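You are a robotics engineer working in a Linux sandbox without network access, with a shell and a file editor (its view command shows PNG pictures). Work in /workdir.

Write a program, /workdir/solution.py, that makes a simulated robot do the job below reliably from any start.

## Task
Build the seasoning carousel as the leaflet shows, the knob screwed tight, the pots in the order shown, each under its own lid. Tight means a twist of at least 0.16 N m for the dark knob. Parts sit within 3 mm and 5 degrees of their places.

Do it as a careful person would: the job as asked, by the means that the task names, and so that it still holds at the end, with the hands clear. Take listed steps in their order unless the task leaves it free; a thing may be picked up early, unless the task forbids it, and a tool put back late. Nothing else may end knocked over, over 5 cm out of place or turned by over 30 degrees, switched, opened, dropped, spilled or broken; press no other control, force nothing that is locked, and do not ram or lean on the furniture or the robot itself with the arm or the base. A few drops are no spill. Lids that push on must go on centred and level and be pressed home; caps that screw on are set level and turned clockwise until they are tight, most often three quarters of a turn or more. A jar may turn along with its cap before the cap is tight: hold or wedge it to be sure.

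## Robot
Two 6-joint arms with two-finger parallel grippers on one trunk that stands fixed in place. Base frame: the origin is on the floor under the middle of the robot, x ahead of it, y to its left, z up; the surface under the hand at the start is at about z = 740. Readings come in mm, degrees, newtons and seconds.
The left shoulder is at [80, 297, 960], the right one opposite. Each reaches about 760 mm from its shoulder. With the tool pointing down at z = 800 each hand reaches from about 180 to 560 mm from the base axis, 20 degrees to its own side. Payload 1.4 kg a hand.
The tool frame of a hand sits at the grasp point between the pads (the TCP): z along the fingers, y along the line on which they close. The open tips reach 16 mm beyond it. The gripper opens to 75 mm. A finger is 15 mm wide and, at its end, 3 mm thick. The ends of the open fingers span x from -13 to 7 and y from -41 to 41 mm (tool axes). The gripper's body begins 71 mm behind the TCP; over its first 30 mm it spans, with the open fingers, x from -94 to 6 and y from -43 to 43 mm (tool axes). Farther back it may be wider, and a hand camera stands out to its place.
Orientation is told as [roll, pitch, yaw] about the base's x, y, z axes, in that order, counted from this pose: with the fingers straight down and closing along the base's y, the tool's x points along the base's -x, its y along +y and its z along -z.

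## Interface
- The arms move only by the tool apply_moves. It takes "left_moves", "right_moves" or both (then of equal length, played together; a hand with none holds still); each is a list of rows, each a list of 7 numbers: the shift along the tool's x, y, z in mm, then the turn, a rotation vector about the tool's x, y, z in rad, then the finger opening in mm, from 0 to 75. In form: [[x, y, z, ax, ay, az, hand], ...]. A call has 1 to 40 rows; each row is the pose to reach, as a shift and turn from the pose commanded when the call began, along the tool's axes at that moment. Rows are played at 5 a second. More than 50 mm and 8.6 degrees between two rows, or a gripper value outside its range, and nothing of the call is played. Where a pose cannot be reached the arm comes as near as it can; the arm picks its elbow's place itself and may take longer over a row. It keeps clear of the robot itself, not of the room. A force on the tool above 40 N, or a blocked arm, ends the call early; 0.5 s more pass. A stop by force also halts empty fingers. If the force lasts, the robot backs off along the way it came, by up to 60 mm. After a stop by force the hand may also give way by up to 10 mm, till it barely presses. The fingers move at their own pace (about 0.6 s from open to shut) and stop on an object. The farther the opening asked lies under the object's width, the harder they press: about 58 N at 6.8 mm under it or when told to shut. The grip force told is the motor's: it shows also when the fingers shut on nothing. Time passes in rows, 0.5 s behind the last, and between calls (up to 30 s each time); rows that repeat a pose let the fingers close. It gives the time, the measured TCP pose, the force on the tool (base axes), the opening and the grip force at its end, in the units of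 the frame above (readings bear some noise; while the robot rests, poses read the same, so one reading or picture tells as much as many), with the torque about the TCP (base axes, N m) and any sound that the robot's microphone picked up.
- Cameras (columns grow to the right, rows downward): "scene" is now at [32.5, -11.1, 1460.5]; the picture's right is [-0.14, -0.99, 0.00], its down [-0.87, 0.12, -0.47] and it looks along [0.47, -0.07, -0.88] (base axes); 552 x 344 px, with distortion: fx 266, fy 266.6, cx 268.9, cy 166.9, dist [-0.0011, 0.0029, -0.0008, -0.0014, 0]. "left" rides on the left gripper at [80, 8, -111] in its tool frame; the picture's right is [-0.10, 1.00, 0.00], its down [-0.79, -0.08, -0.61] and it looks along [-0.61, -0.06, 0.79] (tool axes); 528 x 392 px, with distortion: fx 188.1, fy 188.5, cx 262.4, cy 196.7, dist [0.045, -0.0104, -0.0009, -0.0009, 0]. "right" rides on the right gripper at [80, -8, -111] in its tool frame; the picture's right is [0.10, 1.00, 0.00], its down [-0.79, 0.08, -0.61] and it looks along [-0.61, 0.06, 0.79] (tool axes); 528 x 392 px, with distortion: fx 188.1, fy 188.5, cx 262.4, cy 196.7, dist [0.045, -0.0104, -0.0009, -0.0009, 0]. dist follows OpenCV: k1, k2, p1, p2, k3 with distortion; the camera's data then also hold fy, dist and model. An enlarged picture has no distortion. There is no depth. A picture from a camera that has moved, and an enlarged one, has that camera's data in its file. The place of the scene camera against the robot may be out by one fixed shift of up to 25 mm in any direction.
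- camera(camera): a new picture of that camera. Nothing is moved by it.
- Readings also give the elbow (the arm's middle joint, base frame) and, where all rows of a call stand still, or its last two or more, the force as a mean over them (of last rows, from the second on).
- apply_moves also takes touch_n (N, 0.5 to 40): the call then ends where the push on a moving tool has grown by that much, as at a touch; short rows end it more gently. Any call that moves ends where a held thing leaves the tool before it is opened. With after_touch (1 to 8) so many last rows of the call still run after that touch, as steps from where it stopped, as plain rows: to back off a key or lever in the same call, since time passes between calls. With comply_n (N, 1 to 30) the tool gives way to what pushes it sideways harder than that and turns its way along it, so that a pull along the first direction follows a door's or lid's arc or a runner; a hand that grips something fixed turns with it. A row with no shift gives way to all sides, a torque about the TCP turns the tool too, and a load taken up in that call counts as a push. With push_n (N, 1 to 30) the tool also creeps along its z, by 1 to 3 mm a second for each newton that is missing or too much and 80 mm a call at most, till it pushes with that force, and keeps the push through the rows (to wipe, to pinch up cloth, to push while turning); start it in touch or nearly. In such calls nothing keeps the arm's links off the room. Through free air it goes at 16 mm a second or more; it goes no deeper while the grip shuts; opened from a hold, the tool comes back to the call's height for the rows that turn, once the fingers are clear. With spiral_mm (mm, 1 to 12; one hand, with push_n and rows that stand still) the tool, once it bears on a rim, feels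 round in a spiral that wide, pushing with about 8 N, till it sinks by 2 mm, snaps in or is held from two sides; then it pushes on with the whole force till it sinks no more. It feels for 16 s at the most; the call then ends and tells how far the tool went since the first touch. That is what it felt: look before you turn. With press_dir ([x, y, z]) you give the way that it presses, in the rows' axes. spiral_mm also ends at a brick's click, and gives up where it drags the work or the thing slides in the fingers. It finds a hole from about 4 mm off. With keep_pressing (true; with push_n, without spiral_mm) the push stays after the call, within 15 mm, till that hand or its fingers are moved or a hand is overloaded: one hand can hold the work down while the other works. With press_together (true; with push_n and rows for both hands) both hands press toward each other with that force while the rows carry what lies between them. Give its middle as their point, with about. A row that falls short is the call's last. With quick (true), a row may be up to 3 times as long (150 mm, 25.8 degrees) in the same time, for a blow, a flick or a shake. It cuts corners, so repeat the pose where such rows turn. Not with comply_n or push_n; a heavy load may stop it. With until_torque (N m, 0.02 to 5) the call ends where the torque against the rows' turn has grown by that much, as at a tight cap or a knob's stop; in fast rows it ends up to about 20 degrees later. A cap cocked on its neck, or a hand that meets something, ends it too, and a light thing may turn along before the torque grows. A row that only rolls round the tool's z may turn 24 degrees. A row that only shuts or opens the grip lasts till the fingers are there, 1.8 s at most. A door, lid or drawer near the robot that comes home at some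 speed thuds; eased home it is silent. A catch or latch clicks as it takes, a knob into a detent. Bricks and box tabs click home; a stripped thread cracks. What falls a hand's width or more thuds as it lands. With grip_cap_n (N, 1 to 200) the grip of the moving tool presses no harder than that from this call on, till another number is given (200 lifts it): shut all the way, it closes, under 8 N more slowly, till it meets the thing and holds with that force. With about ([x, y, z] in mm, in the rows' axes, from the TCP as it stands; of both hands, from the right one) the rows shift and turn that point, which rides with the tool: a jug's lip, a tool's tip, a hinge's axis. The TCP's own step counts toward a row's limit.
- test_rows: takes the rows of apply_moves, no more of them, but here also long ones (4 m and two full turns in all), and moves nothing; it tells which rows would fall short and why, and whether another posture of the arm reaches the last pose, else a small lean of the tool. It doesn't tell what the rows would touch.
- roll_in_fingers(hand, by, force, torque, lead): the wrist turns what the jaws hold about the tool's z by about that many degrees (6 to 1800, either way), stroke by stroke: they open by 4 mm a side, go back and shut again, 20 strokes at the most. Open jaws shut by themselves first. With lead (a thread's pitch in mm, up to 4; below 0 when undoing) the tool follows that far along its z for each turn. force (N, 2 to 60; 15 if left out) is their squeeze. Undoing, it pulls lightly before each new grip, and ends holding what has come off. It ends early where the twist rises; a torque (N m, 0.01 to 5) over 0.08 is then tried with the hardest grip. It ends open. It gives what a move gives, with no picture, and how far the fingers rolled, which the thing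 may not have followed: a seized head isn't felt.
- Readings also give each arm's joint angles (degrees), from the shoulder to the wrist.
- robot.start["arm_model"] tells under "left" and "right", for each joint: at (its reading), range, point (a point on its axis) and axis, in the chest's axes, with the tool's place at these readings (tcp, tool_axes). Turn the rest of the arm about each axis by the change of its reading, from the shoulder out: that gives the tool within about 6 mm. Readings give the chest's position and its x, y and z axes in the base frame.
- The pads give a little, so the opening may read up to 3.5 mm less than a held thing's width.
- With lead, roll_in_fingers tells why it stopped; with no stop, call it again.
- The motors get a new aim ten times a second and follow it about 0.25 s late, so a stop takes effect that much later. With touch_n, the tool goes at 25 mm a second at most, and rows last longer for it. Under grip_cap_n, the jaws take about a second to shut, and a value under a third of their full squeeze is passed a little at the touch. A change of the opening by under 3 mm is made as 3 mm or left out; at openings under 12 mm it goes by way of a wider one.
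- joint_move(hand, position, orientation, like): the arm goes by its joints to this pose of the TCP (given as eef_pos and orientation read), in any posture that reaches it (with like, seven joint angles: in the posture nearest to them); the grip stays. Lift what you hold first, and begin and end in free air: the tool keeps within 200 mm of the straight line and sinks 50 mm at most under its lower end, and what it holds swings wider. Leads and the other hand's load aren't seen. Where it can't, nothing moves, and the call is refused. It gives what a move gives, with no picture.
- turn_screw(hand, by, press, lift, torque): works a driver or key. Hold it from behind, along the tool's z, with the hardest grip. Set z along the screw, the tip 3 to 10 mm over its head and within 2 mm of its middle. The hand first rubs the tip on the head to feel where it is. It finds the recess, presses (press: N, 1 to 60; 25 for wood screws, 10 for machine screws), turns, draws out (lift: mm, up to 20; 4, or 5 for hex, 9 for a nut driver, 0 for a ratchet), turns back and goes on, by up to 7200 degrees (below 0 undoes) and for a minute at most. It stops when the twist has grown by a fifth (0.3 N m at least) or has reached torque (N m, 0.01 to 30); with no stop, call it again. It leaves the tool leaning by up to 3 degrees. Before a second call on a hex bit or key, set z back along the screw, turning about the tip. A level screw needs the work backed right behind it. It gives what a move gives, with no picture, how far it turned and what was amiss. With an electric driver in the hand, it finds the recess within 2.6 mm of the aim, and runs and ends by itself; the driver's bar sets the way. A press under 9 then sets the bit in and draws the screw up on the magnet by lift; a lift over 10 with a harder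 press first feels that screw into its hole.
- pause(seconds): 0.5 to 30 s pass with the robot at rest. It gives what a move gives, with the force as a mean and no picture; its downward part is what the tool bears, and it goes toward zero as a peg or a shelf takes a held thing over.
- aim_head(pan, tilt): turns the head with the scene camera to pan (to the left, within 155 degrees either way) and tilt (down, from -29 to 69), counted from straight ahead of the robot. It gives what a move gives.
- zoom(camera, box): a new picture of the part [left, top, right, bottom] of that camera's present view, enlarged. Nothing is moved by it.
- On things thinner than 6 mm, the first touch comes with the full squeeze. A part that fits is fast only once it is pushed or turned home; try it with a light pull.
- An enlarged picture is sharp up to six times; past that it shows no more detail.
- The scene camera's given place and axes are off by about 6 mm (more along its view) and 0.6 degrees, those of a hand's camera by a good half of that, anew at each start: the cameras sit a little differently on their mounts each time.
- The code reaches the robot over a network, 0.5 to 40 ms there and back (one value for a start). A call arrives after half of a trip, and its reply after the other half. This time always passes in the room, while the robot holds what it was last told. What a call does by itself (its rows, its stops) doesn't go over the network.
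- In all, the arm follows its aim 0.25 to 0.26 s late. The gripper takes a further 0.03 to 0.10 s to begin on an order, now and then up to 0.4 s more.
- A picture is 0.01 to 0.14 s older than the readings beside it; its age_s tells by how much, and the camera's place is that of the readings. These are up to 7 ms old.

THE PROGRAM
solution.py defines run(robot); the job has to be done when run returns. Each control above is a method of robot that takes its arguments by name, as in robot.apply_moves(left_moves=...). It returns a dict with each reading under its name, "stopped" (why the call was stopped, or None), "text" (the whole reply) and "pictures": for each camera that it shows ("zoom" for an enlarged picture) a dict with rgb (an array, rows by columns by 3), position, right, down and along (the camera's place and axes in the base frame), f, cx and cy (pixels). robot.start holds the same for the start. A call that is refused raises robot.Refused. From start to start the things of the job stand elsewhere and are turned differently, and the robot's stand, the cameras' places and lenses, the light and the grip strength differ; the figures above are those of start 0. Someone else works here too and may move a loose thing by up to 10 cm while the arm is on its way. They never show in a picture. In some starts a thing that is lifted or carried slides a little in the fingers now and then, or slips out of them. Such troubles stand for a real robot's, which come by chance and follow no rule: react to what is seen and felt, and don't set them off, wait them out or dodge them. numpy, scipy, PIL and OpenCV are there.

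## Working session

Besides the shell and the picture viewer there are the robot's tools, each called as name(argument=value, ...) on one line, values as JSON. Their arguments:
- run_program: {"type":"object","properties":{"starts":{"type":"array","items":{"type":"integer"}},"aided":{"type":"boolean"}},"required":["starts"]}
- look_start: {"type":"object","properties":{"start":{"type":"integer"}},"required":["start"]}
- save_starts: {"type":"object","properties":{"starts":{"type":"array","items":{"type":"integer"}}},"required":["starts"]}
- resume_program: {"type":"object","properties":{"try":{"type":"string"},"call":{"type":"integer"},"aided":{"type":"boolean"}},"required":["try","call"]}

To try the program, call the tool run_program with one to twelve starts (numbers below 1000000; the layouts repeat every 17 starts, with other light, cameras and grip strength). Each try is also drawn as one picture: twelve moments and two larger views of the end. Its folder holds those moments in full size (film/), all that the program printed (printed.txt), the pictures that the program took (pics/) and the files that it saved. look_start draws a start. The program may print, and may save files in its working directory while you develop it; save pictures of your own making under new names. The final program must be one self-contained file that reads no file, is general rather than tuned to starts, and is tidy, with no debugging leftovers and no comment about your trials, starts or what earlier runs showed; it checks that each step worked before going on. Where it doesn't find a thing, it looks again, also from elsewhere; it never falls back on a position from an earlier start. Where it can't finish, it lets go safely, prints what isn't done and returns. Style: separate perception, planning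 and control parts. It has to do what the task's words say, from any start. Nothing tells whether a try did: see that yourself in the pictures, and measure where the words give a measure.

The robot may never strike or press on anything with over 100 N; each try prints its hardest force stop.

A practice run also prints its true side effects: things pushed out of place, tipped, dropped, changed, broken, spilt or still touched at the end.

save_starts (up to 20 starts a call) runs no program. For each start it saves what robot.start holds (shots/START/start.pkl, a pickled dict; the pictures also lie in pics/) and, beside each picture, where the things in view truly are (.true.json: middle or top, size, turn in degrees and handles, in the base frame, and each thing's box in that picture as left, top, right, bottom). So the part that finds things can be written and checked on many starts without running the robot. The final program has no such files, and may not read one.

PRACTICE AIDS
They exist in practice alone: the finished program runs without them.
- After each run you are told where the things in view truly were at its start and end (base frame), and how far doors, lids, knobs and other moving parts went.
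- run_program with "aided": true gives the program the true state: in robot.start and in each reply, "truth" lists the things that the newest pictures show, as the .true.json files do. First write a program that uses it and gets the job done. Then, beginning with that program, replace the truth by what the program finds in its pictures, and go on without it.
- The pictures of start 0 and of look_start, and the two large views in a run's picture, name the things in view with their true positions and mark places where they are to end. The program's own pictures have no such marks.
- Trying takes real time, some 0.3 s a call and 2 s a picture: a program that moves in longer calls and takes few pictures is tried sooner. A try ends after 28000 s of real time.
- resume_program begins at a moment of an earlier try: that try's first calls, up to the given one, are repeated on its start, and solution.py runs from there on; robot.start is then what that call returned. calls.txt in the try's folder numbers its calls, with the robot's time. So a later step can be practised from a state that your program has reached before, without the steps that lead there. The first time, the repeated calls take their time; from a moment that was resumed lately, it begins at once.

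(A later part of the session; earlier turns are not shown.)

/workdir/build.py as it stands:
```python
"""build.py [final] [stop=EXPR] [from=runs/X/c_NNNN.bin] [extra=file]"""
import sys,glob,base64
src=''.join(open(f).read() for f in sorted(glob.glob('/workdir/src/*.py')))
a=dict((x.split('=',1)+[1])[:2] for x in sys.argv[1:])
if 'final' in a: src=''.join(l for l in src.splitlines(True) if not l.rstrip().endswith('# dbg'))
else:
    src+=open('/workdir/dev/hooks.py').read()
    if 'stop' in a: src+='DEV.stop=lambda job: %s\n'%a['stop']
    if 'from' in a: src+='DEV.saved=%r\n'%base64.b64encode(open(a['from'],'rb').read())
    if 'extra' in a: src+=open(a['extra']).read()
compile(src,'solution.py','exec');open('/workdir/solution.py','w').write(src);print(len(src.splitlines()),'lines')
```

```bash
cd /workdir && python build.py final && sed -n 1,400p solution.py
```

```text
2430 lines
"""Builds the seasoning carousel: bush, cage, balls, platter, knob, pots and lids.

The parts of this file, in order:
  Geometry     rigid motions, the shapes of the parts and the hand, and the arms' kinematics
  Perception   finds the parts, reads the leaflet and learns where the hands truly are, all from edges in pictures
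  Planning     chooses hands, grasps, stops and routes
  Control      moves the arms, sends the cameras where they are needed, and handles the parts
  The job      goes through the leaflet's steps, checks them, and takes up again what didn't hold

Lengths are in mm and angles in rad unless a name says otherwise; poses are 4x4 matrices.
"""
import collections
import contextlib
import functools
import itertools

import cv2
import numpy as np

# =====================================================================================
# Geometry: rigid motions and the shapes of the parts and of the hand
# =====================================================================================

DEG = np.pi / 180
UP = np.array([0.0, 0.0, 1.0])
TOOL_DOWN = np.diag([-1.0, 1.0, -1.0])
HANDS = ("left", "right")
TABLE = 740.0


def rotation(vector):
    return cv2.Rodrigues(np.asarray(vector, float).reshape(3))[0]


def rotation_vector(matrix):
    skew = 0.5 * np.array([matrix[2, 1] - matrix[1, 2], matrix[0, 2] - matrix[2, 0],
                           matrix[1, 0] - matrix[0, 1]])
    sine, cosine = np.linalg.norm(skew), 0.5 * (np.trace(matrix) - 1)
    if cosine < -0.9:
        return cv2.Rodrigues(np.ascontiguousarray(matrix))[0].ravel()
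    return skew * (np.arctan2(sine, cosine) / sine if sine > 1e-9 else 1.0)


def pose(position=(0, 0, 0), axes=None):
    result = np.eye(4)
    result[:3, 3] = position
    if axes is not None:
        u, _, vt = np.linalg.svd(axes)
        result[:3, :3] = u @ vt
    return result


def upright(position, yaw=0.0):
    return pose(position, rotation(UP * yaw))


def inverse(a):
    result = np.eye(4)
    result[:3, :3] = a[:3, :3].T
    result[:3, 3] = -a[:3, :3].T @ a[:3, 3]
    return result


def apply(a, points):
    return np.asarray(points, float) @ a[:3, :3].T + a[:3, 3]


def shifted(a, shift):
    """The pose moved by a shift along the room's axes."""
    result = a.copy()
    result[:3, 3] += shift
    return result


def turned(a, vector, pivot):
    """The pose turned about a point by a rotation vector along the room's axes."""
    turn = rotation(vector)
    return pose(pivot + turn @ (a[:3, 3] - pivot), turn @ a[:3, :3])


def nudged(a, twist):
    """The pose changed by a small shift and turn along its own axes."""
    return a @ pose(twist[:3], rotation(twist[3:]))


def twist_between(a, b):
    step = inverse(a) @ b
    return np.r_[step[:3, 3], rotation_vector(step[:3, :3])]


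def blend(a, b, share):
    return nudged(a, twist_between(a, b) * share)


def unit(vectors):
    return vectors / (np.linalg.norm(vectors, axis=-1, keepdims=True) + 1e-12)


def wrap(angle, period=2 * np.pi):
    return (angle + period / 2) % period - period / 2


def yaw_of(a):
    return np.arctan2(a[1, 0], a[0, 0])


def tilt_of(a):
    return np.arccos(np.clip(a[2, 2], -1, 1))


def read_pose(reply, hand):
    roll, pitch, yaw = np.radians(reply[f"{hand}_orientation"])
    return pose(reply[f"{hand}_eef_pos"],
                rotation([0, 0, yaw]) @ rotation([0, pitch, 0]) @ rotation([roll, 0, 0]) @ TOOL_DOWN)


def orientation_of(tool):
    m = tool[:3, :3] @ TOOL_DOWN
    return np.degrees([np.arctan2(m[2, 1], m[2, 2]), -np.arcsin(m[2, 0]), np.arctan2(m[1, 0], m[0, 0])]).tolist()


def camera_pose(picture):
    return pose(picture["position"], np.c_[picture["right"], picture["down"], picture["along"]])


def ring(radius, count, first=0.0):
    angles = first + np.arange(count) * 2 * np.pi / count
    return radius * np.c_[np.cos(angles), np.sin(angles)]


def leaning(azimuth, lean):
    """Tool axes with level jaws and the fingers tipped from straight down toward an azimuth."""
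    return rotation(UP * azimuth) @ rotation([0, -lean, 0]) @ TOOL_DOWN


class Shape:
    """A part, with its origin in the middle of its foot.

    tubes (x, y, inner radius, outer radius, bottom, top), a sphere or a slab (half length,
    half width, height) make up its volume. circles (x, y, radius, z), walls (x, y, radius,
    bottom, top) and lines (two ends) are the edges that show. It looks the same again after
    a turn by its period.
    """

    def __init__(self, tubes=(), circles=(), walls=(), lines=(), sphere=0.0, slab=None, period=None):
        def centred(rows, width):
            return np.array([(0,) * (width - len(row)) + tuple(row) for row in rows],
                            float).reshape(-1, width)
        self.tubes, self.circles, self.walls = centred(tubes, 6), centred(circles, 4), centred(walls, 5)
        self.lines = np.array(lines, float).reshape(-1, 2, 3)
        self.sphere, self.slab, self.period = sphere, slab, period
        self.radius = max([sphere, *self.tubes[:, 3], *np.linalg.norm(self.lines[..., :2], axis=2).ravel()])
        self.height = max([2 * sphere, *self.tubes[:, 5], *self.lines[..., 2].ravel()])

    def hides(self, points, eye, slack=0.5):
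        """Which points (in the part's frame) the part hides from an eye."""
        x, y, inner, outer, bottom, top = self.tubes.T[:, :, None]
        ray = eye - points
        rise = np.where(np.abs(ray[:, 2]) < 1e-6, 1e-6, ray[:, 2])
        a, b = (bottom + slack - points[:, 2]) / rise, (top - slack - points[:, 2]) / rise
        enter, leave = np.clip(np.minimum(a, b), 0, 1), np.clip(np.maximum(a, b), 0, 1)
        px, py, dx, dy = points[:, 0] - x, points[:, 1] - y, ray[:, 0], ray[:, 1]
        nearest = np.clip(-(px * dx + py * dy) / (dx * dx + dy * dy + 1e-9), enter, leave)
        least, first, last = (np.hypot(px + dx * t, py + dy * t) for t in (nearest, enter, leave))
        hit = (leave > enter) & (least < outer - slack) & (np.maximum(first, last) > inner + slack * (inner > 0))
        return hit.any(axis=0)

    def outline(self, eye, step):
        """Points and directions of the edges that show from an eye, about a step apart."""
        points, directions = [], []
        if self.sphere:
            middle = UP * self.sphere
            distance = max(np.linalg.norm(eye - middle), 1.5 * self.sphere)
            toward = unit(eye - middle)
            side = unit(np.cross(toward, [0.3, 1.0, 0.1]))
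            plane = np.array([side, np.cross(toward, side)])
            around = ring(1, int(np.clip(2 * np.pi * self.sphere / step, 14, 48)))
            sine = self.sphere / distance
            return (middle + self.sphere * (toward * sine + np.sqrt(1 - sine ** 2) * around @ plane),
                    around[:, ::-1] * [-1, 1] @ plane)
        for x, y, radius, z in self.circles:
            around = ring(1, int(np.clip(2 * np.pi * radius / step, 8, 72)))
            points.append(np.c_[around * radius + (x, y), np.full(len(around), z)])
            directions.append(np.c_[-around[:, 1], around[:, 0], np.zeros(len(around))])
        for x, y, radius, bottom, top in self.walls:
            distance = np.hypot(eye[0] - x, eye[1] - y)
            if distance < 1.1 * radius:
                continue
            heights = np.linspace(bottom, top, int(np.clip((top - bottom) / step, 2, 20)) + 2)[1:-1]
            for side in (-1, 1):
                angle = np.arctan2(eye[1] - y, eye[0] - x) + side * np.arccos(radius / distance)
                foot = (x + radius * np.cos(angle), y + radius * np.sin(angle), 0)
                points.append(foot + heights[:, None] * UP)
                directions.append(np.tile(UP * side, (len(heights), 1)))
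        for start, end in self.lines:
            count = int(np.clip(np.linalg.norm(end - start) / step, 1, 30))
            points.append(start + (np.arange(count)[:, None] + 0.5) / count * (end - start))
            directions.append(np.tile(unit(end - start), (count, 1)))
        points, directions = np.vstack(points), np.vstack(directions)
        shows = ~self.hides(points, eye)
        return points[shows], directions[shows]

    def distance(self, points):
        """How far points (in the part's frame) are outside the part; below zero inside it."""
        if self.sphere:
            return np.linalg.norm(points - UP * self.sphere, axis=-1) - self.sphere
        if self.slab:
            beyond = np.abs(points) - self.slab
            return np.linalg.norm(np.maximum(beyond, 0), axis=-1) + np.minimum(beyond.max(axis=-1), 0)
        result = np.inf
        for x, y, inner, outer, bottom, top in self.tubes:
            radius = np.hypot(points[..., 0] - x, points[..., 1] - y)
            across = np.maximum(radius - outer, inner - radius) if inner > 15 else radius - outer
            along = np.maximum(points[..., 2] - top, bottom - points[..., 2])
            outside = np.hypot(np.maximum(across, 0), np.maximum(along, 0))
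            result = np.minimum(result, outside + np.minimum(np.maximum(across, along), 0))
        return result

    def top(self, points, reach):
        """The part's greatest height within reach of each of some points on its foot plane."""
        result = np.full(len(points), -np.inf)
        if self.sphere:
            result[np.hypot(points[:, 0], points[:, 1]) < self.sphere + reach] = self.height
        if self.slab:
            result[(np.abs(points[:, :2]) < np.add(self.slab[:2], reach)).all(axis=1)] = self.slab[2]
        for x, y, inner, outer, _, top in self.tubes:
            radius = np.hypot(points[:, 0] - x, points[:, 1] - y)
            result = np.where((radius < outer + reach) & (radius >= inner - reach), np.maximum(result, top), result)
        return result


HOLES = ring(58.0, 8)
POCKETS = ring(66.0, 4, np.pi / 4)
DIMPLES = np.array([(x, y) for x in (-23, 23) for y in (-63, -21, 21, 63)], float)
TRAY_CORNERS = np.array([(45, 85, 8), (-45, 85, 8), (-45, -85, 8), (45, -85, 8)], float)
SHAPES = {
    "tray": Shape(slab=tuple(TRAY_CORNERS[0]), lines=list(zip(TRAY_CORNERS, np.roll(TRAY_CORNERS, 1, axis=0))),
                  circles=[(x, y, 8.3, 8) for x, y in DIMPLES], period=np.pi),
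    "base": Shape(tubes=[(0, 85, 0, 12), (79, 85, 0, 17), (0, 6, 0, 69), (0, 4, 0, 85)],
                  circles=[(85, 0), (84.3, 17), (79, 16.7), (50, 12), (66, 12)],
                  walls=[(85, 0, 16), (6, 14, 68)]),
    "bush": Shape(tubes=[(0, 16, 0, 5), (6.3, 10, 0, 52)],
                  circles=[(16, 0), (16, 5), (8.8, 53), (6.1, 53)], walls=[(10, 5, 51)]),
    "cage": Shape(tubes=[(0, 46, 0, 7), (0, 75, 0, 6), (70, 75, 0, 7), (10.35, 16, 0, 23)],
                  circles=[(75, 0), (75, 7), (16, 23), (10.2, 23)] + [(x, y, 10.4, 5.6) for x, y in HOLES],
                  walls=[(16, 7, 23)], period=np.pi / 4),
    "ball": Shape(tubes=[(0, 8.5, 3, 17)], sphere=10.0),
    "platter": Shape(tubes=[(0, 105, 0, 6), (102, 105, 0, 9), (10.4, 21, 0, 32)]
                     + [(x, y, 24.4, 27, 0, 12.3) for x, y in POCKETS],
                     circles=[(104.3, 0.3), (105, 9), (102, 9), (21, 32), (10.2, 32), (20.8, 6)]
                     + [(x, y, r, z) for x, y in POCKETS for r, z in ((24.65, 10.8), (26.35, 12.4), (27.1, 6))],
                     walls=[(21, 6, 32)], period=np.pi / 2),
    "knob": Shape(tubes=[(0, 14.5, 0, 30), (0, 10, 0, 34)],
                  circles=[(14.5, 0), (14.5, 30), (9, 34)], walls=[(14.5, 0, 30)]),
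    "pot": Shape(tubes=[(0, 22.4, 0, 4), (20.1, 22.4, 0, 42)],
                 circles=[(22.4, 0), (22.4, 42), (20.1, 42)], walls=[(22.4, 0, 42)]),
    "carousel": Shape(tubes=[(0, 105, 0, 41), (0, 90, 0, 101)]),
    "lid": Shape(tubes=[(0, 18.5, 0, 8), (0, 24, 7, 9), (0, 15, 7, 13), (0, 7.4, 0, 27.5)],
                 circles=[(17, 0.3), (24, 8.3), (6.5, 27.7)], walls=[(18.5, 2, 7), (7.4, 16, 26)]),
}

FALLEN = {"bush": 97.3 * DEG, "knob": 90 * DEG, "pot": 90 * DEG, "lid": 132 * DEG}  # their tilts when fallen over


def lying(shape, spot, heading, tilt):
    """The pose of a part that lies with its middle over a spot of the table and its top tilted toward a heading."""
    axes = rotation(UP * heading) @ rotation([0, tilt, 0])
    lift = (shape.tubes[:, 3:4] * np.sin(tilt) - shape.tubes[:, 4:] * np.cos(tilt)).max(initial=0)
    return pose(spot + UP * lift - axes[:, 2] * (1, 1, 0) * shape.height / 2, axes)


PAD_MIDDLE = np.array([0.0, 0.0, 9.0])
CAMERA_SIDE = {"left": 8.0, "right": -8.0}
# One finger, as (x, distance from its pad, z) along the tool's axes: its corners, and the edges that its camera sees.
FINGER = np.array([(7, 0, 16), (7, 3, 16), (-7, 0, 16), (-7, 3, 16), (7, 8, -11), (-29, 0, -11), (-29, 7, -11),
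                   (-50, 0, -32), (-50, 15, -32), (7, 25, -50), (7, 0, -62), (7, 27, -62), (-50, 0, -62),
                   (-50, 27, -62)], float)
FINGER_EDGES = np.array([[(6.8, 2.8, 15.7), (6.8, 7.6, -11.4)], [(6.8, 7.6, -11.4), (6.8, 17.4, -35)],
                         [(6.8, 0.9, 15.7), (6.8, 1.6, 15.7)], [(6.8, 1.6, 15.7), (6.8, 2.4, 15.7)],
                         [(6.8, 0, 15.7), (-5.5, -0.1, 14.8)], [(-12, 0.1, 8.8), (-38, 1.3, -22.3)]])
FINGER_HEEL = np.array([(x, y, z) for x, z in ((-50, -32), (-94, -53), (-94, -62), (-50, -62))
                        for y in (0, 27)], float)


def box_corners(xs, ys, zs):
    return np.array(list(itertools.product(xs, ys, zs)), float)


def hand_pieces(hand, opening):
    """Convex pieces of the hand, each as its corners along the tool's axes; the camera comes last."""
    pieces = [piece * [1, side, 1] + [0, side * opening / 2, 0]
              for side in (-1, 1) for piece in (FINGER, FINGER_HEEL)]
    pieces.append(box_corners((-94, 6), (-46, 46), (-60, -85)))
    pieces.append(np.array([(x - 44, y, z) for x, y in ring(33, 8) for z in (-85, -170)]))
    side = CAMERA_SIDE[hand]
    pieces.append(box_corners((-15, 78), (side - 8, side + 8), (-114, -124)))
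    pieces.append(np.array([(x, side + y, z) for x, z in ((87, -102), (103, -119), (89, -133), (73, -117))
                            for y in (-17, 17)], float))
    return pieces


def spins(axis, angles):
    """Rotation matrices about one axis, for an array of angles."""
    cross = np.cross(np.eye(3), axis)
    angles = np.asarray(angles)[..., None, None]
    return np.eye(3) + np.sin(angles) * cross + (1 - np.cos(angles)) * (cross @ cross)


def angle_about(axis, start, end):
    """The angle about an axis that takes one direction to another."""
    return np.arctan2(np.cross(start, end) @ axis, (start * end).sum(axis=-1) - (start @ axis) * (end @ axis))


class Kinematics:
    """An arm with a yaw joint, three parallel pitch joints, a wrist yaw and a roll.

    Joint angles and poses may come in arrays of any shape.
    """

    LEAST_BEND = 12 * DEG

    def __init__(self, model, chest):
        self.used = [k for k, axis in enumerate(model["axis"]) if np.any(axis)]
        self.rest = np.radians(model["at"])[self.used]
        self.limits = np.radians(model["range"])[self.used]
        self.points = apply(chest, np.array(model["point"])[self.used])
        self.axes = unit(np.array(model["axis"])[self.used]) @ chest[:3, :3].T
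        self.tool = chest @ pose(model["tcp"], np.transpose(model["tool_axes"]))
        self.wrist = self.points[5] + self.axes[5] * ((self.points[4] - self.points[5]) @ self.axes[5])
        self.upper_arm, self.forearm = np.diff(self.points[1:4], axis=0)
        self.straight = self.rest[2] - angle_about(self.axes[1], self.upper_arm, self.forearm)

    def links(self, joints):
        """How each link has moved from its place at rest."""
        result, motion = [], np.eye(4)
        for k, (point, axis) in enumerate(zip(self.points, self.axes)):
            step = np.zeros(joints.shape[:-1] + (4, 4))
            step[..., :3, :3] = spins(axis, joints[..., k] - self.rest[k])
            step[..., :3, 3] = point - step[..., :3, :3] @ point
            step[..., 3, 3] = 1
            motion = motion @ step
            result.append(motion)
        return np.stack(result, axis=-3)

    def forward(self, joints):
        return self.links(joints)[..., 5, :, :] @ self.tool

    def skeleton(self, joints):
        """A point on each joint's axis, and these axes."""
        links = self.links(joints)
        turns = links[..., :3, :3]
        return (turns @ self.points[..., None])[..., 0] + links[..., :3, 3], (turns @ self.axes[..., None])[..., 0]

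    def jacobian(self, joints, point=(0, 0, 0)):
        """How a point of the tool shifts and turns, along the room's axes, with each joint."""
        points, axes = self.skeleton(joints)
        return np.vstack([np.cross(axes, apply(self.forward(joints), point) - points).T, axes.T])

    def solve(self, tool):
        """Joint angles with the elbow up; for a pose out of reach the elbow comes out straight."""
        def moved(turn, vectors):
            return (turn @ vectors[..., None])[..., 0]
        axes, hub = self.axes, self.points[0]
        motion = tool @ inverse(self.tool)
        wrist = motion[..., :3, :3] @ self.wrist + motion[..., :3, 3] - hub
        yaw = angle_about(axes[0], np.cross(axes[1], UP), wrist)
        back = spins(axes[0], -yaw)
        turn, wrist = back @ motion[..., :3, :3], moved(back, wrist) + hub
        side = np.sign(np.cross(axes[1], axes[5]) @ axes[4])
        pitch = angle_about(axes[1], axes[4], side * np.cross(axes[1], turn @ axes[5]))
        turn = spins(axes[1], -pitch) @ turn
        swing = angle_about(axes[4], axes[5], turn @ axes[5])
        roll = angle_about(axes[5], axes[4], spins(axes[4], -swing) @ turn @ axes[4])
        span = wrist - spins(axes[1], pitch) @ (self.wrist - self.points[3]) - self.points[1]
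        a, b = np.linalg.norm(self.upper_arm), np.linalg.norm(self.forearm)
        bend = np.arccos(np.clip(((span * span).sum(axis=-1) - a * a - b * b) / (2 * a * b), -1, 1))
        elbow = self.straight + bend - self.rest[2]
        shoulder = angle_about(axes[1], self.upper_arm + spins(axes[1], elbow) @ self.forearm, span)
        return self.rest + np.stack([yaw, shoulder, elbow, wrap(pitch - shoulder - elbow), swing, roll], axis=-1)

    def read(self, reply, hand):
        """The joint angles that best agree with both their own readings and that of the tool's pose."""
        joints, told = np.radians(reply[f"{hand}_joint angles"])[self.used], read_pose(reply, hand)
        tool = self.forward(joints)
        misfit = np.r_[told[:3, 3] - tool[:3, 3], rotation_vector(told[:3, :3] @ tool[:3, :3].T), np.zeros(6)]
        noise = np.r_[[0.28] * 3, [0.05 * DEG] * 9]
        effect = np.vstack([self.jacobian(joints), np.eye(6)])
        return joints + np.linalg.lstsq(effect / noise[:, None], misfit / noise, rcond=None)[0]

    def bend(self, joints):
        return joints[..., 2] - self.straight

    def slack(self, joints):
        """How far the nearest joint is from its end; the elbow gains little reach as it comes straight."""
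        room = np.minimum(joints - self.limits[:, 0], self.limits[:, 1] - joints).min(axis=-1)
        return np.minimum(room, 0.65 * (self.bend(joints) - self.LEAST_BEND))


# =====================================================================================
# Perception: pictures, edge fitting, finding the parts and reading the leaflet
```

```bash
cd /workdir && sed -n 400,800p solution.py
```

```text
# Perception: pictures, edge fitting, finding the parts and reading the leaflet
# =====================================================================================

class Body:
    """Something with a pose, given against a parent or the room, and how loosely that is known."""

    def __init__(self, local, parent=None, name="", kind=None, colour=None):
        self.local, self.parent, self.name, self.kind, self.colour = local, parent, name, kind, colour
        self.shape = SHAPES.get(kind)

    @property
    def pose(self):
        return self.local if self.parent is None else self.parent.pose @ self.local

    @property
    def position(self):
        return self.pose[:3, 3]

    @property
    def fallen(self):
        return self.kind in FALLEN and tilt_of(self.pose) > 60 * DEG

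    @property
    def perched(self):
        """Whether a loose part rests on something else than the bare table."""
        tilt = min((0.0, FALLEN.get(self.kind, 0.0), np.pi), key=lambda angle: abs(angle - tilt_of(self.pose)))
        return not self.shape.sphere and abs(self.position[2] - lying(self.shape, UP * TABLE, 0.0, tilt)[2, 3]) > 0.1

    def lineage(self):
        return [self] + (self.parent.lineage() if self.parent else [])

    def attach(self, parent):
        self.local = self.pose if parent is None else inverse(parent.pose) @ self.pose
        self.parent = parent

    def summit(self, points, reach):
        """The body's greatest height within reach of the plumb lines through some points."""
        place, shape = self.pose, self.shape
        if shape.sphere:
            place = pose(apply(place, UP * shape.sphere) - UP * shape.sphere)
        if tilt_of(place) < 25 * DEG:
            local = apply(inverse(upright(place[:3, 3], yaw_of(place))), points)
            return place[2, 3] + shape.top(local, reach) + np.minimum(local[:, :2] @ place[2, :2], 0.5 * shape.radius)
        middle, size = apply(place, UP * shape.height / 2), np.hypot(shape.radius, shape.height / 2)
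        return np.where(np.linalg.norm(points[:, :2] - middle[:2], axis=1) < size + reach, middle[2] + size, -np.inf)


class View:
    """A picture, the body of the camera that took it, and the pixels that the robot covers."""

    def __init__(self, picture, camera):
        self.camera = camera
        self.image = picture["rgb"].astype(np.float32)
        self.height, self.width = self.image.shape[:2]
        self.focal = np.array([picture["f"], picture.get("fy", picture["f"])], float)
        self.centre = np.array([picture["cx"], picture["cy"]], float)
        self.distortion = picture.get("dist")
        self.covered = np.zeros((self.height, self.width), np.uint8)
        if "blank" in picture:
            self.covered = cv2.dilate(picture["blank"].astype(np.uint8), np.ones((9, 9), np.uint8))
        self._edges = None

    def project(self, points):
        """Pixels of points given along the camera's axes."""
        xy = points[..., :2] / np.maximum(points[..., 2:], 5.0)
        if self.distortion is not None:
            k1, k2, p1, p2 = self.distortion[:4]
            x, y = np.clip(xy[..., 0], -4, 4), np.clip(xy[..., 1], -4, 4)
            r2 = np.minimum(x * x + y * y, 4.0)
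            gain = 1 + k1 * r2 + k2 * r2 * r2
            xy = np.stack([x * gain + 2 * p1 * x * y + p2 * (r2 + 2 * x * x),
                           y * gain + p1 * (r2 + 2 * y * y) + 2 * p2 * x * y], axis=-1)
        return xy * self.focal + self.centre

    def pixels(self, points):
        """Pixels of points given in the room."""
        return self.project(apply(inverse(self.camera.pose), points))

    def mm_per_pixel(self, point):
        return max(apply(inverse(self.camera.pose), point)[2], 20.0) / self.focal[0]

    def shows(self, pixels, margin=4):
        inside = ((pixels >= margin) & (pixels < (self.width - 1 - margin, self.height - 1 - margin))).all(axis=-1)
        column, row = np.moveaxis(np.where(inside[..., None], pixels + 0.5, 0).astype(int), -1, 0)
        return inside & (self.covered[row, column] == 0)

    def cover(self, corners, margin):
        """Marks the pixels of a convex piece of the robot, grown by a margin in mm."""
        local = apply(inverse(self.camera.pose), corners)
        if local[:, 2].max() < 10:
            return
        hull = cv2.convexHull(np.clip(self.project(local), -4000, 4000).astype(np.int32))
        grow = margin * self.focal[0] / max(np.median(local[:, 2]), 60.0)
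        cv2.fillConvexPoly(self.covered, hull, 1)
        cv2.polylines(self.covered, [hull], True, 1, int(2 * grow) + 3)

    def sample(self, image, pixels):
        flat = pixels.reshape(-1, pixels.shape[-2], 2).astype(np.float32)
        values = [cv2.remap(image, flat[k:k + 30000], None, cv2.INTER_LINEAR, borderMode=cv2.BORDER_REPLICATE)
                  for k in range(0, len(flat), 30000)]
        return np.concatenate(values).reshape(pixels.shape[:-1] + image.shape[2:])

    def match_edges(self, pixels, normals, reach):
        """Offset along each normal to the likeliest edge within reach, and that edge's contrast."""
        across = np.arange(-reach - 2, reach + 3)[None, :, None] * normals[:, None, :]
        tangents = normals[:, ::-1] * [-1, 1]
        profile = np.mean([self.sample(self.image, (pixels + k * tangents)[:, None, :] + across)
                           for k in (-2, -1, 0, 1, 2)], axis=0)
        slope = np.linalg.norm(profile[:, 2:] - profile[:, :-2], axis=2)
        contrast = slope[:, 1:-1] / (profile[:, 2:-2].mean(axis=2) + 15)
        peak = (slope[:, 1:-1] >= slope[:, :-2]) & (slope[:, 1:-1] > slope[:, 2:])
        offsets = np.arange(-reach, reach + 1)
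        best = (np.minimum(contrast, 0.5) * peak * np.exp(-(offsets / reach) ** 2)).argmax(axis=1)
        index = np.arange(len(pixels))
        before, at, after = (slope[index, best + k] for k in range(3))
        fine = np.clip(0.5 * (before - after) / (before - 2 * at + after - 1e-6), -0.5, 0.5)
        return offsets[best] + fine, contrast[index, best] * peak[index, best]

    def edge_field(self):
        """Per pixel: how edge-like it is, and its edge's normal as a doubled angle."""
        if self._edges is None:
            smooth = np.log(cv2.GaussianBlur(self.image, (0, 0), 1.1) + 12)
            gx, gy = cv2.Sobel(smooth, -1, 1, 0) / 8, cv2.Sobel(smooth, -1, 0, 1) / 8
            xx, yy, xy = (gx * gx).sum(axis=2), (gy * gy).sum(axis=2), (gx * gy).sum(axis=2)
            power = xx + yy
            gain = 1 / (power + 0.035 ** 2)
            field = np.dstack([(xx - yy) * gain, 2 * xy * gain]) * (self.covered == 0)[..., None]
            self._edges = cv2.GaussianBlur(field.astype(np.float32), (0, 0), 0.8)
        return self._edges


def visible_outline(view, body, others, spacing=5.0):
    """Points and directions (in the room) of a body's edges that the view should show."""
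    place, eye = body.pose, view.camera.position
    middle = apply(place, UP * body.shape.height / 2)
    scale = view.mm_per_pixel(middle)
    reach = 1.6 * max(body.shape.radius, body.shape.height) / scale
    pixel = view.pixels(middle)
    if (pixel < -reach).any() or (pixel > np.array([view.width, view.height]) + reach).any():
        return np.zeros((0, 3)), np.zeros((0, 3))
    points, directions = body.shape.outline(apply(inverse(place), eye), spacing * scale)
    points, directions = apply(place, points), directions @ place[:3, :3].T
    keep = view.shows(view.pixels(points)) & ((points - eye) @ view.camera.pose[:3, 2] > 20)
    sight = unit(middle - eye)
    for other in others:
        if other is body or not keep.any():
            continue
        offset = other.position - eye
        along = offset @ sight
        room = body.shape.radius + other.shape.radius + body.shape.height / 2 + other.shape.height
        if along < np.linalg.norm(middle - eye) + room and np.linalg.norm(offset - along * sight) < room:
            back = inverse(other.pose)
            keep &= ~other.shape.hides(apply(back, points), apply(back, eye))
    return points[keep], directions[keep]


class Fit:
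    """Adjusts the poses of loose bodies till the edges of shapes lie on those in the pictures.

    loose maps each adjustable body to the spread of its pose: six standard deviations
    along its own axes, or a covariance. A body carries its children along.
    """

    def __init__(self, views, bodies, loose, occluders=None, reaches=(6, 4, 3, 2, 2)):
        self.views, self.loose = views, list(loose)
        self.roots = [np.diag(s) if np.ndim(s) == 1 else np.linalg.cholesky(s + 1e-12 * np.eye(6))
                      for s in (np.asarray(loose[body], float) for body in self.loose)]
        self.start = [body.local.copy() for body in self.loose]
        self.state = np.zeros(6 * len(self.loose))
        self.covariance = np.eye(len(self.state))
        self.support, self.samples = {}, {}
        for reach in reaches:
            self._step(views, bodies, bodies if occluders is None else occluders, reach)

    def _rows(self, view, body, occluders, reach):
        points, directions = visible_outline(view, body, occluders)
        if len(points) < 4:
            return None
        pixels = view.pixels(points)
        normals = unit(view.pixels(points + 0.1 * directions) - pixels)[:, ::-1] * [1, -1]
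        offsets, contrast = view.match_edges(pixels, normals, reach)
        pull = np.stack([((view.pixels(points + 0.1 * axis) - pixels) * normals).sum(axis=1) / 0.1
                         for axis in np.eye(3)], axis=1)
        jacobian = np.zeros((len(points), len(self.state)))
        for k, mover in enumerate(self.loose):
            sign = (mover in body.lineage()) - (mover in view.camera.lineage())
            if sign:
                place = mover.pose
                twist = np.c_[pull @ place[:3, :3], np.cross(points - place[:3, 3], pull) @ place[:3, :3]]
                jacobian[:, 6 * k:6 * k + 6] = sign * twist @ self.roots[k]
        noise = np.hypot(0.9, 0.4 * np.linalg.norm(pull, axis=1))
        return jacobian, offsets, np.clip((contrast - 0.05) / 0.12, 0, 1), noise

    def _step(self, views, bodies, occluders, reach):
        found = [(body, rows) for view in views for body in bodies
                 for rows in [self._rows(view, body, occluders, reach)] if rows]
        self.support, self.samples = {}, {}
        if not found:
            return
        jacobian, offsets, trust, noise = (np.concatenate(column) for column in zip(*(rows for _, rows in found)))
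        change, weights = np.zeros(len(self.state)), trust / noise ** 2
        for _ in range(4):
            information = jacobian.T @ (jacobian * weights[:, None]) + np.eye(len(self.state))
            change = np.linalg.solve(information, jacobian.T @ (weights * offsets) - self.state)
            misfit = offsets - jacobian @ change
            weights = trust / noise ** 2 / (1 + (misfit / (0.25 * reach + 0.3 * noise)) ** 2) ** 2
        self.state += change
        self.covariance = np.linalg.inv(information)
        for k, body in enumerate(self.loose):
            body.local = nudged(self.start[k], self.roots[k] @ self.state[6 * k:6 * k + 6])
        agrees = (np.abs(misfit) < noise) * trust
        at = 0
        for body, rows in found:
            count = len(rows[1])
            self.samples[body] = self.samples.get(body, 0) + count
            self.support[body] = self.support.get(body, 0) + agrees[at:at + count].sum()
            at += count

    def agreement(self, *bodies):
        """The share of the bodies' edge points (all, if none is named) that lie on edges."""
        bodies = bodies or list(self.samples)
        total = sum(self.samples.get(body, 0) for body in bodies)
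        return sum(self.support.get(body, 0) for body in bodies) / max(total, 12)

    def votes(self, *bodies):
        """How many more of the bodies' edge points lie on edges than off them."""
        return sum(2 * self.support.get(body, 0) - self.samples.get(body, 0) for body in bodies)

    def spread(self, body):
        """The covariance of a loose body's pose along its own axes."""
        k = self.loose.index(body)
        return self.roots[k] @ self.covariance[6 * k:6 * k + 6, 6 * k:6 * k + 6] @ self.roots[k].T

    def surprise(self, body):
        """By how many standard deviations a loose body was moved."""
        k = self.loose.index(body)
        return np.linalg.norm(self.state[6 * k:6 * k + 6])

    def undo(self):
        for body, start in zip(self.loose, self.start):
            body.local = start


def edge_scores(view, points, directions, motions):
    """How well edge points fit the picture after each of some rigid motions (n x 4 x 4, in the room)."""
    seen = inverse(view.camera.pose) @ motions
    moved = np.einsum("nij,kj->nki", seen[:, :3, :3], points) + seen[:, None, :3, 3]
    pixels = view.project(moved)
    tangents = unit(view.project(moved + 0.1 * np.einsum("nij,kj->nki", seen[:, :3, :3], directions)) - pixels)
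    field = view.sample(view.edge_field(), pixels)
    tx, ty = tangents[..., 0], tangents[..., 1]
    along = field[..., 0] * (ty * ty - tx * tx) - field[..., 1] * 2 * tx * ty
    shows = view.shows(pixels, 1)
    return (np.maximum(along, -0.1) * shows).sum(axis=1) / np.maximum(shows.sum(axis=1), 0.6 * len(points))


def stitch(tiles):
    """One picture from enlarged pictures of a camera that hasn't moved."""
    focal = tiles[0]["f"]
    spans = np.array([[(-t["cx"], -t["cy"]), (t["rgb"].shape[1] - t["cx"], t["rgb"].shape[0] - t["cy"])]
                      for t in tiles]) * np.array([focal / t["f"] for t in tiles])[:, None, None]
    corner = np.floor(spans[:, 0].min(axis=0))
    size = tuple((spans[:, 1].max(axis=0) - corner).astype(int))
    total, weight = np.zeros(size[::-1] + (3,), np.float32), np.zeros(size[::-1], np.float32)
    for tile in tiles:
        scale = focal / tile["f"]
        warp = np.array([[scale, 0, -corner[0] - scale * tile["cx"]], [0, scale, -corner[1] - scale * tile["cy"]]])
        rows, columns = (np.minimum(np.arange(n), np.arange(n)[::-1]) + 0.5 for n in tile["rgb"].shape[:2])
        share = cv2.warpAffine(np.outer(rows, columns).astype(np.float32), warp, size)
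        total += share[..., None] * cv2.warpAffine(tile["rgb"].astype(np.float32), warp, size, flags=cv2.INTER_CUBIC,
                                                   borderMode=cv2.BORDER_REPLICATE)
        weight += share
    return {"rgb": np.clip(total / np.maximum(weight, 1e-6)[..., None], 0, 255), "f": focal, "cx": -corner[0],
            "cy": -corner[1], "blank": weight <= 0}


class Finder:
    """Looks for parts in a view, among the edges that the known things don't explain."""

    AREA = ((170, 835), (-720, 720))

    def __init__(self, view, known):
        self.view, self.palette, self.known = view, Palette(view), []
        self.field = view.edge_field().copy()
        for body in known:
            self.explain(body)

    def explain(self, body):
        self.known.append(body)
        points, _ = visible_outline(self.view, body, self.known, 1.0)
        if body.shape.radius < 30 and len(points):
            hull = cv2.convexHull(self.view.pixels(points).astype(np.int32))
            cv2.fillConvexPoly(self.field, hull, (0, 0))
        for column, row in np.round(self.view.pixels(points)).astype(int).tolist():
            cv2.circle(self.field, (column, row), 3, (0, 0), -1)

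    def rest_height(self, spots, shape):
        """The height at which a small part would lie at these spots of the table."""
        height = np.full(len(spots), TABLE)
        for body in self.known if shape.radius < 30 else ():
            if body.shape.radius > 30:
                local = apply(inverse(body.pose), spots)
                height = np.maximum(height, body.position[2] + body.shape.top(local, 0.3 * shape.radius))
        return height

    def proposals(self, shape, postures, count):
        """The likeliest poses for a shape that lies in one of some postures, best first."""
        view, eye = self.view, self.view.camera.position
        step, cell = (1.5, 36.0) if shape.radius < 30 else (4.5, 72.0)
        field = self.field if shape.radius < 30 else cv2.GaussianBlur(self.field, (0, 0), 3) * 2
        spots = np.stack(np.meshgrid(*(np.arange(*span, step) for span in self.AREA), [TABLE]), -1).reshape(-1, 3)
        size = int(2.2 * shape.radius / view.mm_per_pixel(spots.mean(axis=0))) | 1
        busy = cv2.blur(np.linalg.norm(self.field, axis=2), (size, size))
        pixels = view.pixels(spots + UP * (shape.height / 2 + 5))
        spots, pixels = spots[view.shows(pixels)], pixels[view.shows(pixels)].astype(int)
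        spots = spots[busy[pixels[:, 1], pixels[:, 0]] > 3.0 / size]
        spots[:, 2] = self.rest_height(spots, shape)
        cells = np.floor(spots[:, :2] / cell) @ (2, 2000) + (spots[:, 2] > TABLE)
        found = []
        for members in (spots[cells == label] for label in np.unique(cells)):
            middle = members.mean(axis=0)
            anchors = view.pixels(members + UP * shape.height / 2) - view.pixels(middle + UP * shape.height / 2)
            for posture in postures:
                place = shifted(posture, middle)
                points, directions = shape.outline(apply(inverse(place), eye), max(shape.radius / 5, 3.0))
                pixels = view.pixels(apply(place, points))
                tx, ty = unit(view.pixels(apply(place, points + 0.1 * directions)) - pixels).T
                seen = view.sample(field, anchors[:, None] + pixels)
                scores = np.maximum(seen[..., 0] * (ty * ty - tx * tx) - seen[..., 1] * 2 * tx * ty, -0.1).mean(axis=1)
                found.append((scores.max(), shifted(posture, members[scores.argmax()])))
        best = []
        for score, place in sorted(found, key=lambda entry: -entry[0]):
            if len(best) < count and all(np.linalg.norm(place[:2, 3] - other[:2, 3]) > shape.radius
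                                         for _, other in best):
                best.append((score, place))
        return best

    def refine(self, trial, reaches):
        """Fits a part to the view, and tells how well; a large or perched one may have one side up on something."""
        def agreement():
            return Fit([self.view], [trial], {trial: resting_spread(trial, 1.5, 0.1)}, self.known, reaches).agreement()
        level, place = agreement(), trial.local
        if level < 0.75 and (trial.perched or trial.shape.radius > 30):
            trial.local = shifted(place, UP)
            search_lean(self.view, trial, [*self.known, trial])
            askew = [agreement() for _ in range(3)][-1]
            if trial.position[2] < TABLE + 2:
                trial.local = upright((*trial.position[:2], TABLE), yaw_of(trial.pose))
            if askew > level + 0.15:
                return askew
            trial.local = place
        return level

    def candidates(self, kind, tilt, count, upset):
        """Likely parts of one kind that lie at a tilt, each with its score."""
        shape = SHAPES[kind]
        headings = np.arange(0, 360, 12) * DEG if tilt else np.arange(0, shape.period or DEG, 7.5 * DEG)
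        postures = [lying(shape, 0.0, heading, tilt) if tilt else upright((0, 0, 0), heading) for heading in headings]
        for score, place in self.proposals(shape, postures, count + (40 if tilt else 10) * (shape.radius < 30)):
            trial = Body(place, kind=kind)
            if shape.radius > 30:
                if score >= 0.5:
                    if upset and kind in ("cage", "platter"):
                        self.refine(trial, (9, 6, 4, 3, 2, 2))
                    yield score, trial
            elif score >= (0.25 if tilt else 0.3) and (not shape.sphere or centre_on_glint(self.view, trial) >= GLINT):
                agreement = self.refine(trial, (3, 2, 2))
                look = self.palette.look(trial, self.known)
                if agreement >= (1.15 - score if tilt else 0.55) and look and look.suits(kind):
                    trial.colour = look.colour
                    if upset and self.palette.end_for_end(trial):
                        trial.local = trial.local @ turned(np.eye(4), (0, np.pi, 0), UP * shape.height / 2)
                    seen, whole = (len(visible_outline(self.view, trial, others)[0]) for others in (self.known, []))
                    yield score + agreement - 0.4 * (1 - seen / max(whole, 1)), trial

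    def find(self, wanted, upset):
        """Places as many as can be found of some parts of one kind, and returns these; upset ones may lean or lie."""
        kind = wanted[0].kind
        candidates = list(self.candidates(kind, 0.0, len(wanted), upset))
        if upset and kind in FALLEN and sum(score > 1.4 for score, _ in candidates) < len(wanted):
            candidates += self.candidates(kind, FALLEN[kind], len(wanted), upset)
        found = []
        for _, trial in sorted(candidates, key=lambda entry: -entry[0]):
            room = min((np.linalg.norm(trial.position - body.position) for body in self.known), default=np.inf)
            for body in wanted:
                if body not in found and body.colour in (None, trial.colour) and room > 8:
                    body.parent, body.local = None, trial.local
                    found.append(body)
                    self.explain(body)
                    break
        return found


GLINT = 1.22  # a steel ball's glint outshines the ball by more than this


def centre_on_glint(view, ball):
    """Slides a ball under the glint of the light overhead; tells how much that outshines the ball round it."""
    middle = apply(ball.pose, UP * ball.shape.sphere)
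    glint = middle + ball.shape.sphere * unit(UP + unit(view.camera.position - middle))
    steps = np.arange(-7, 7.1, 0.5)
```

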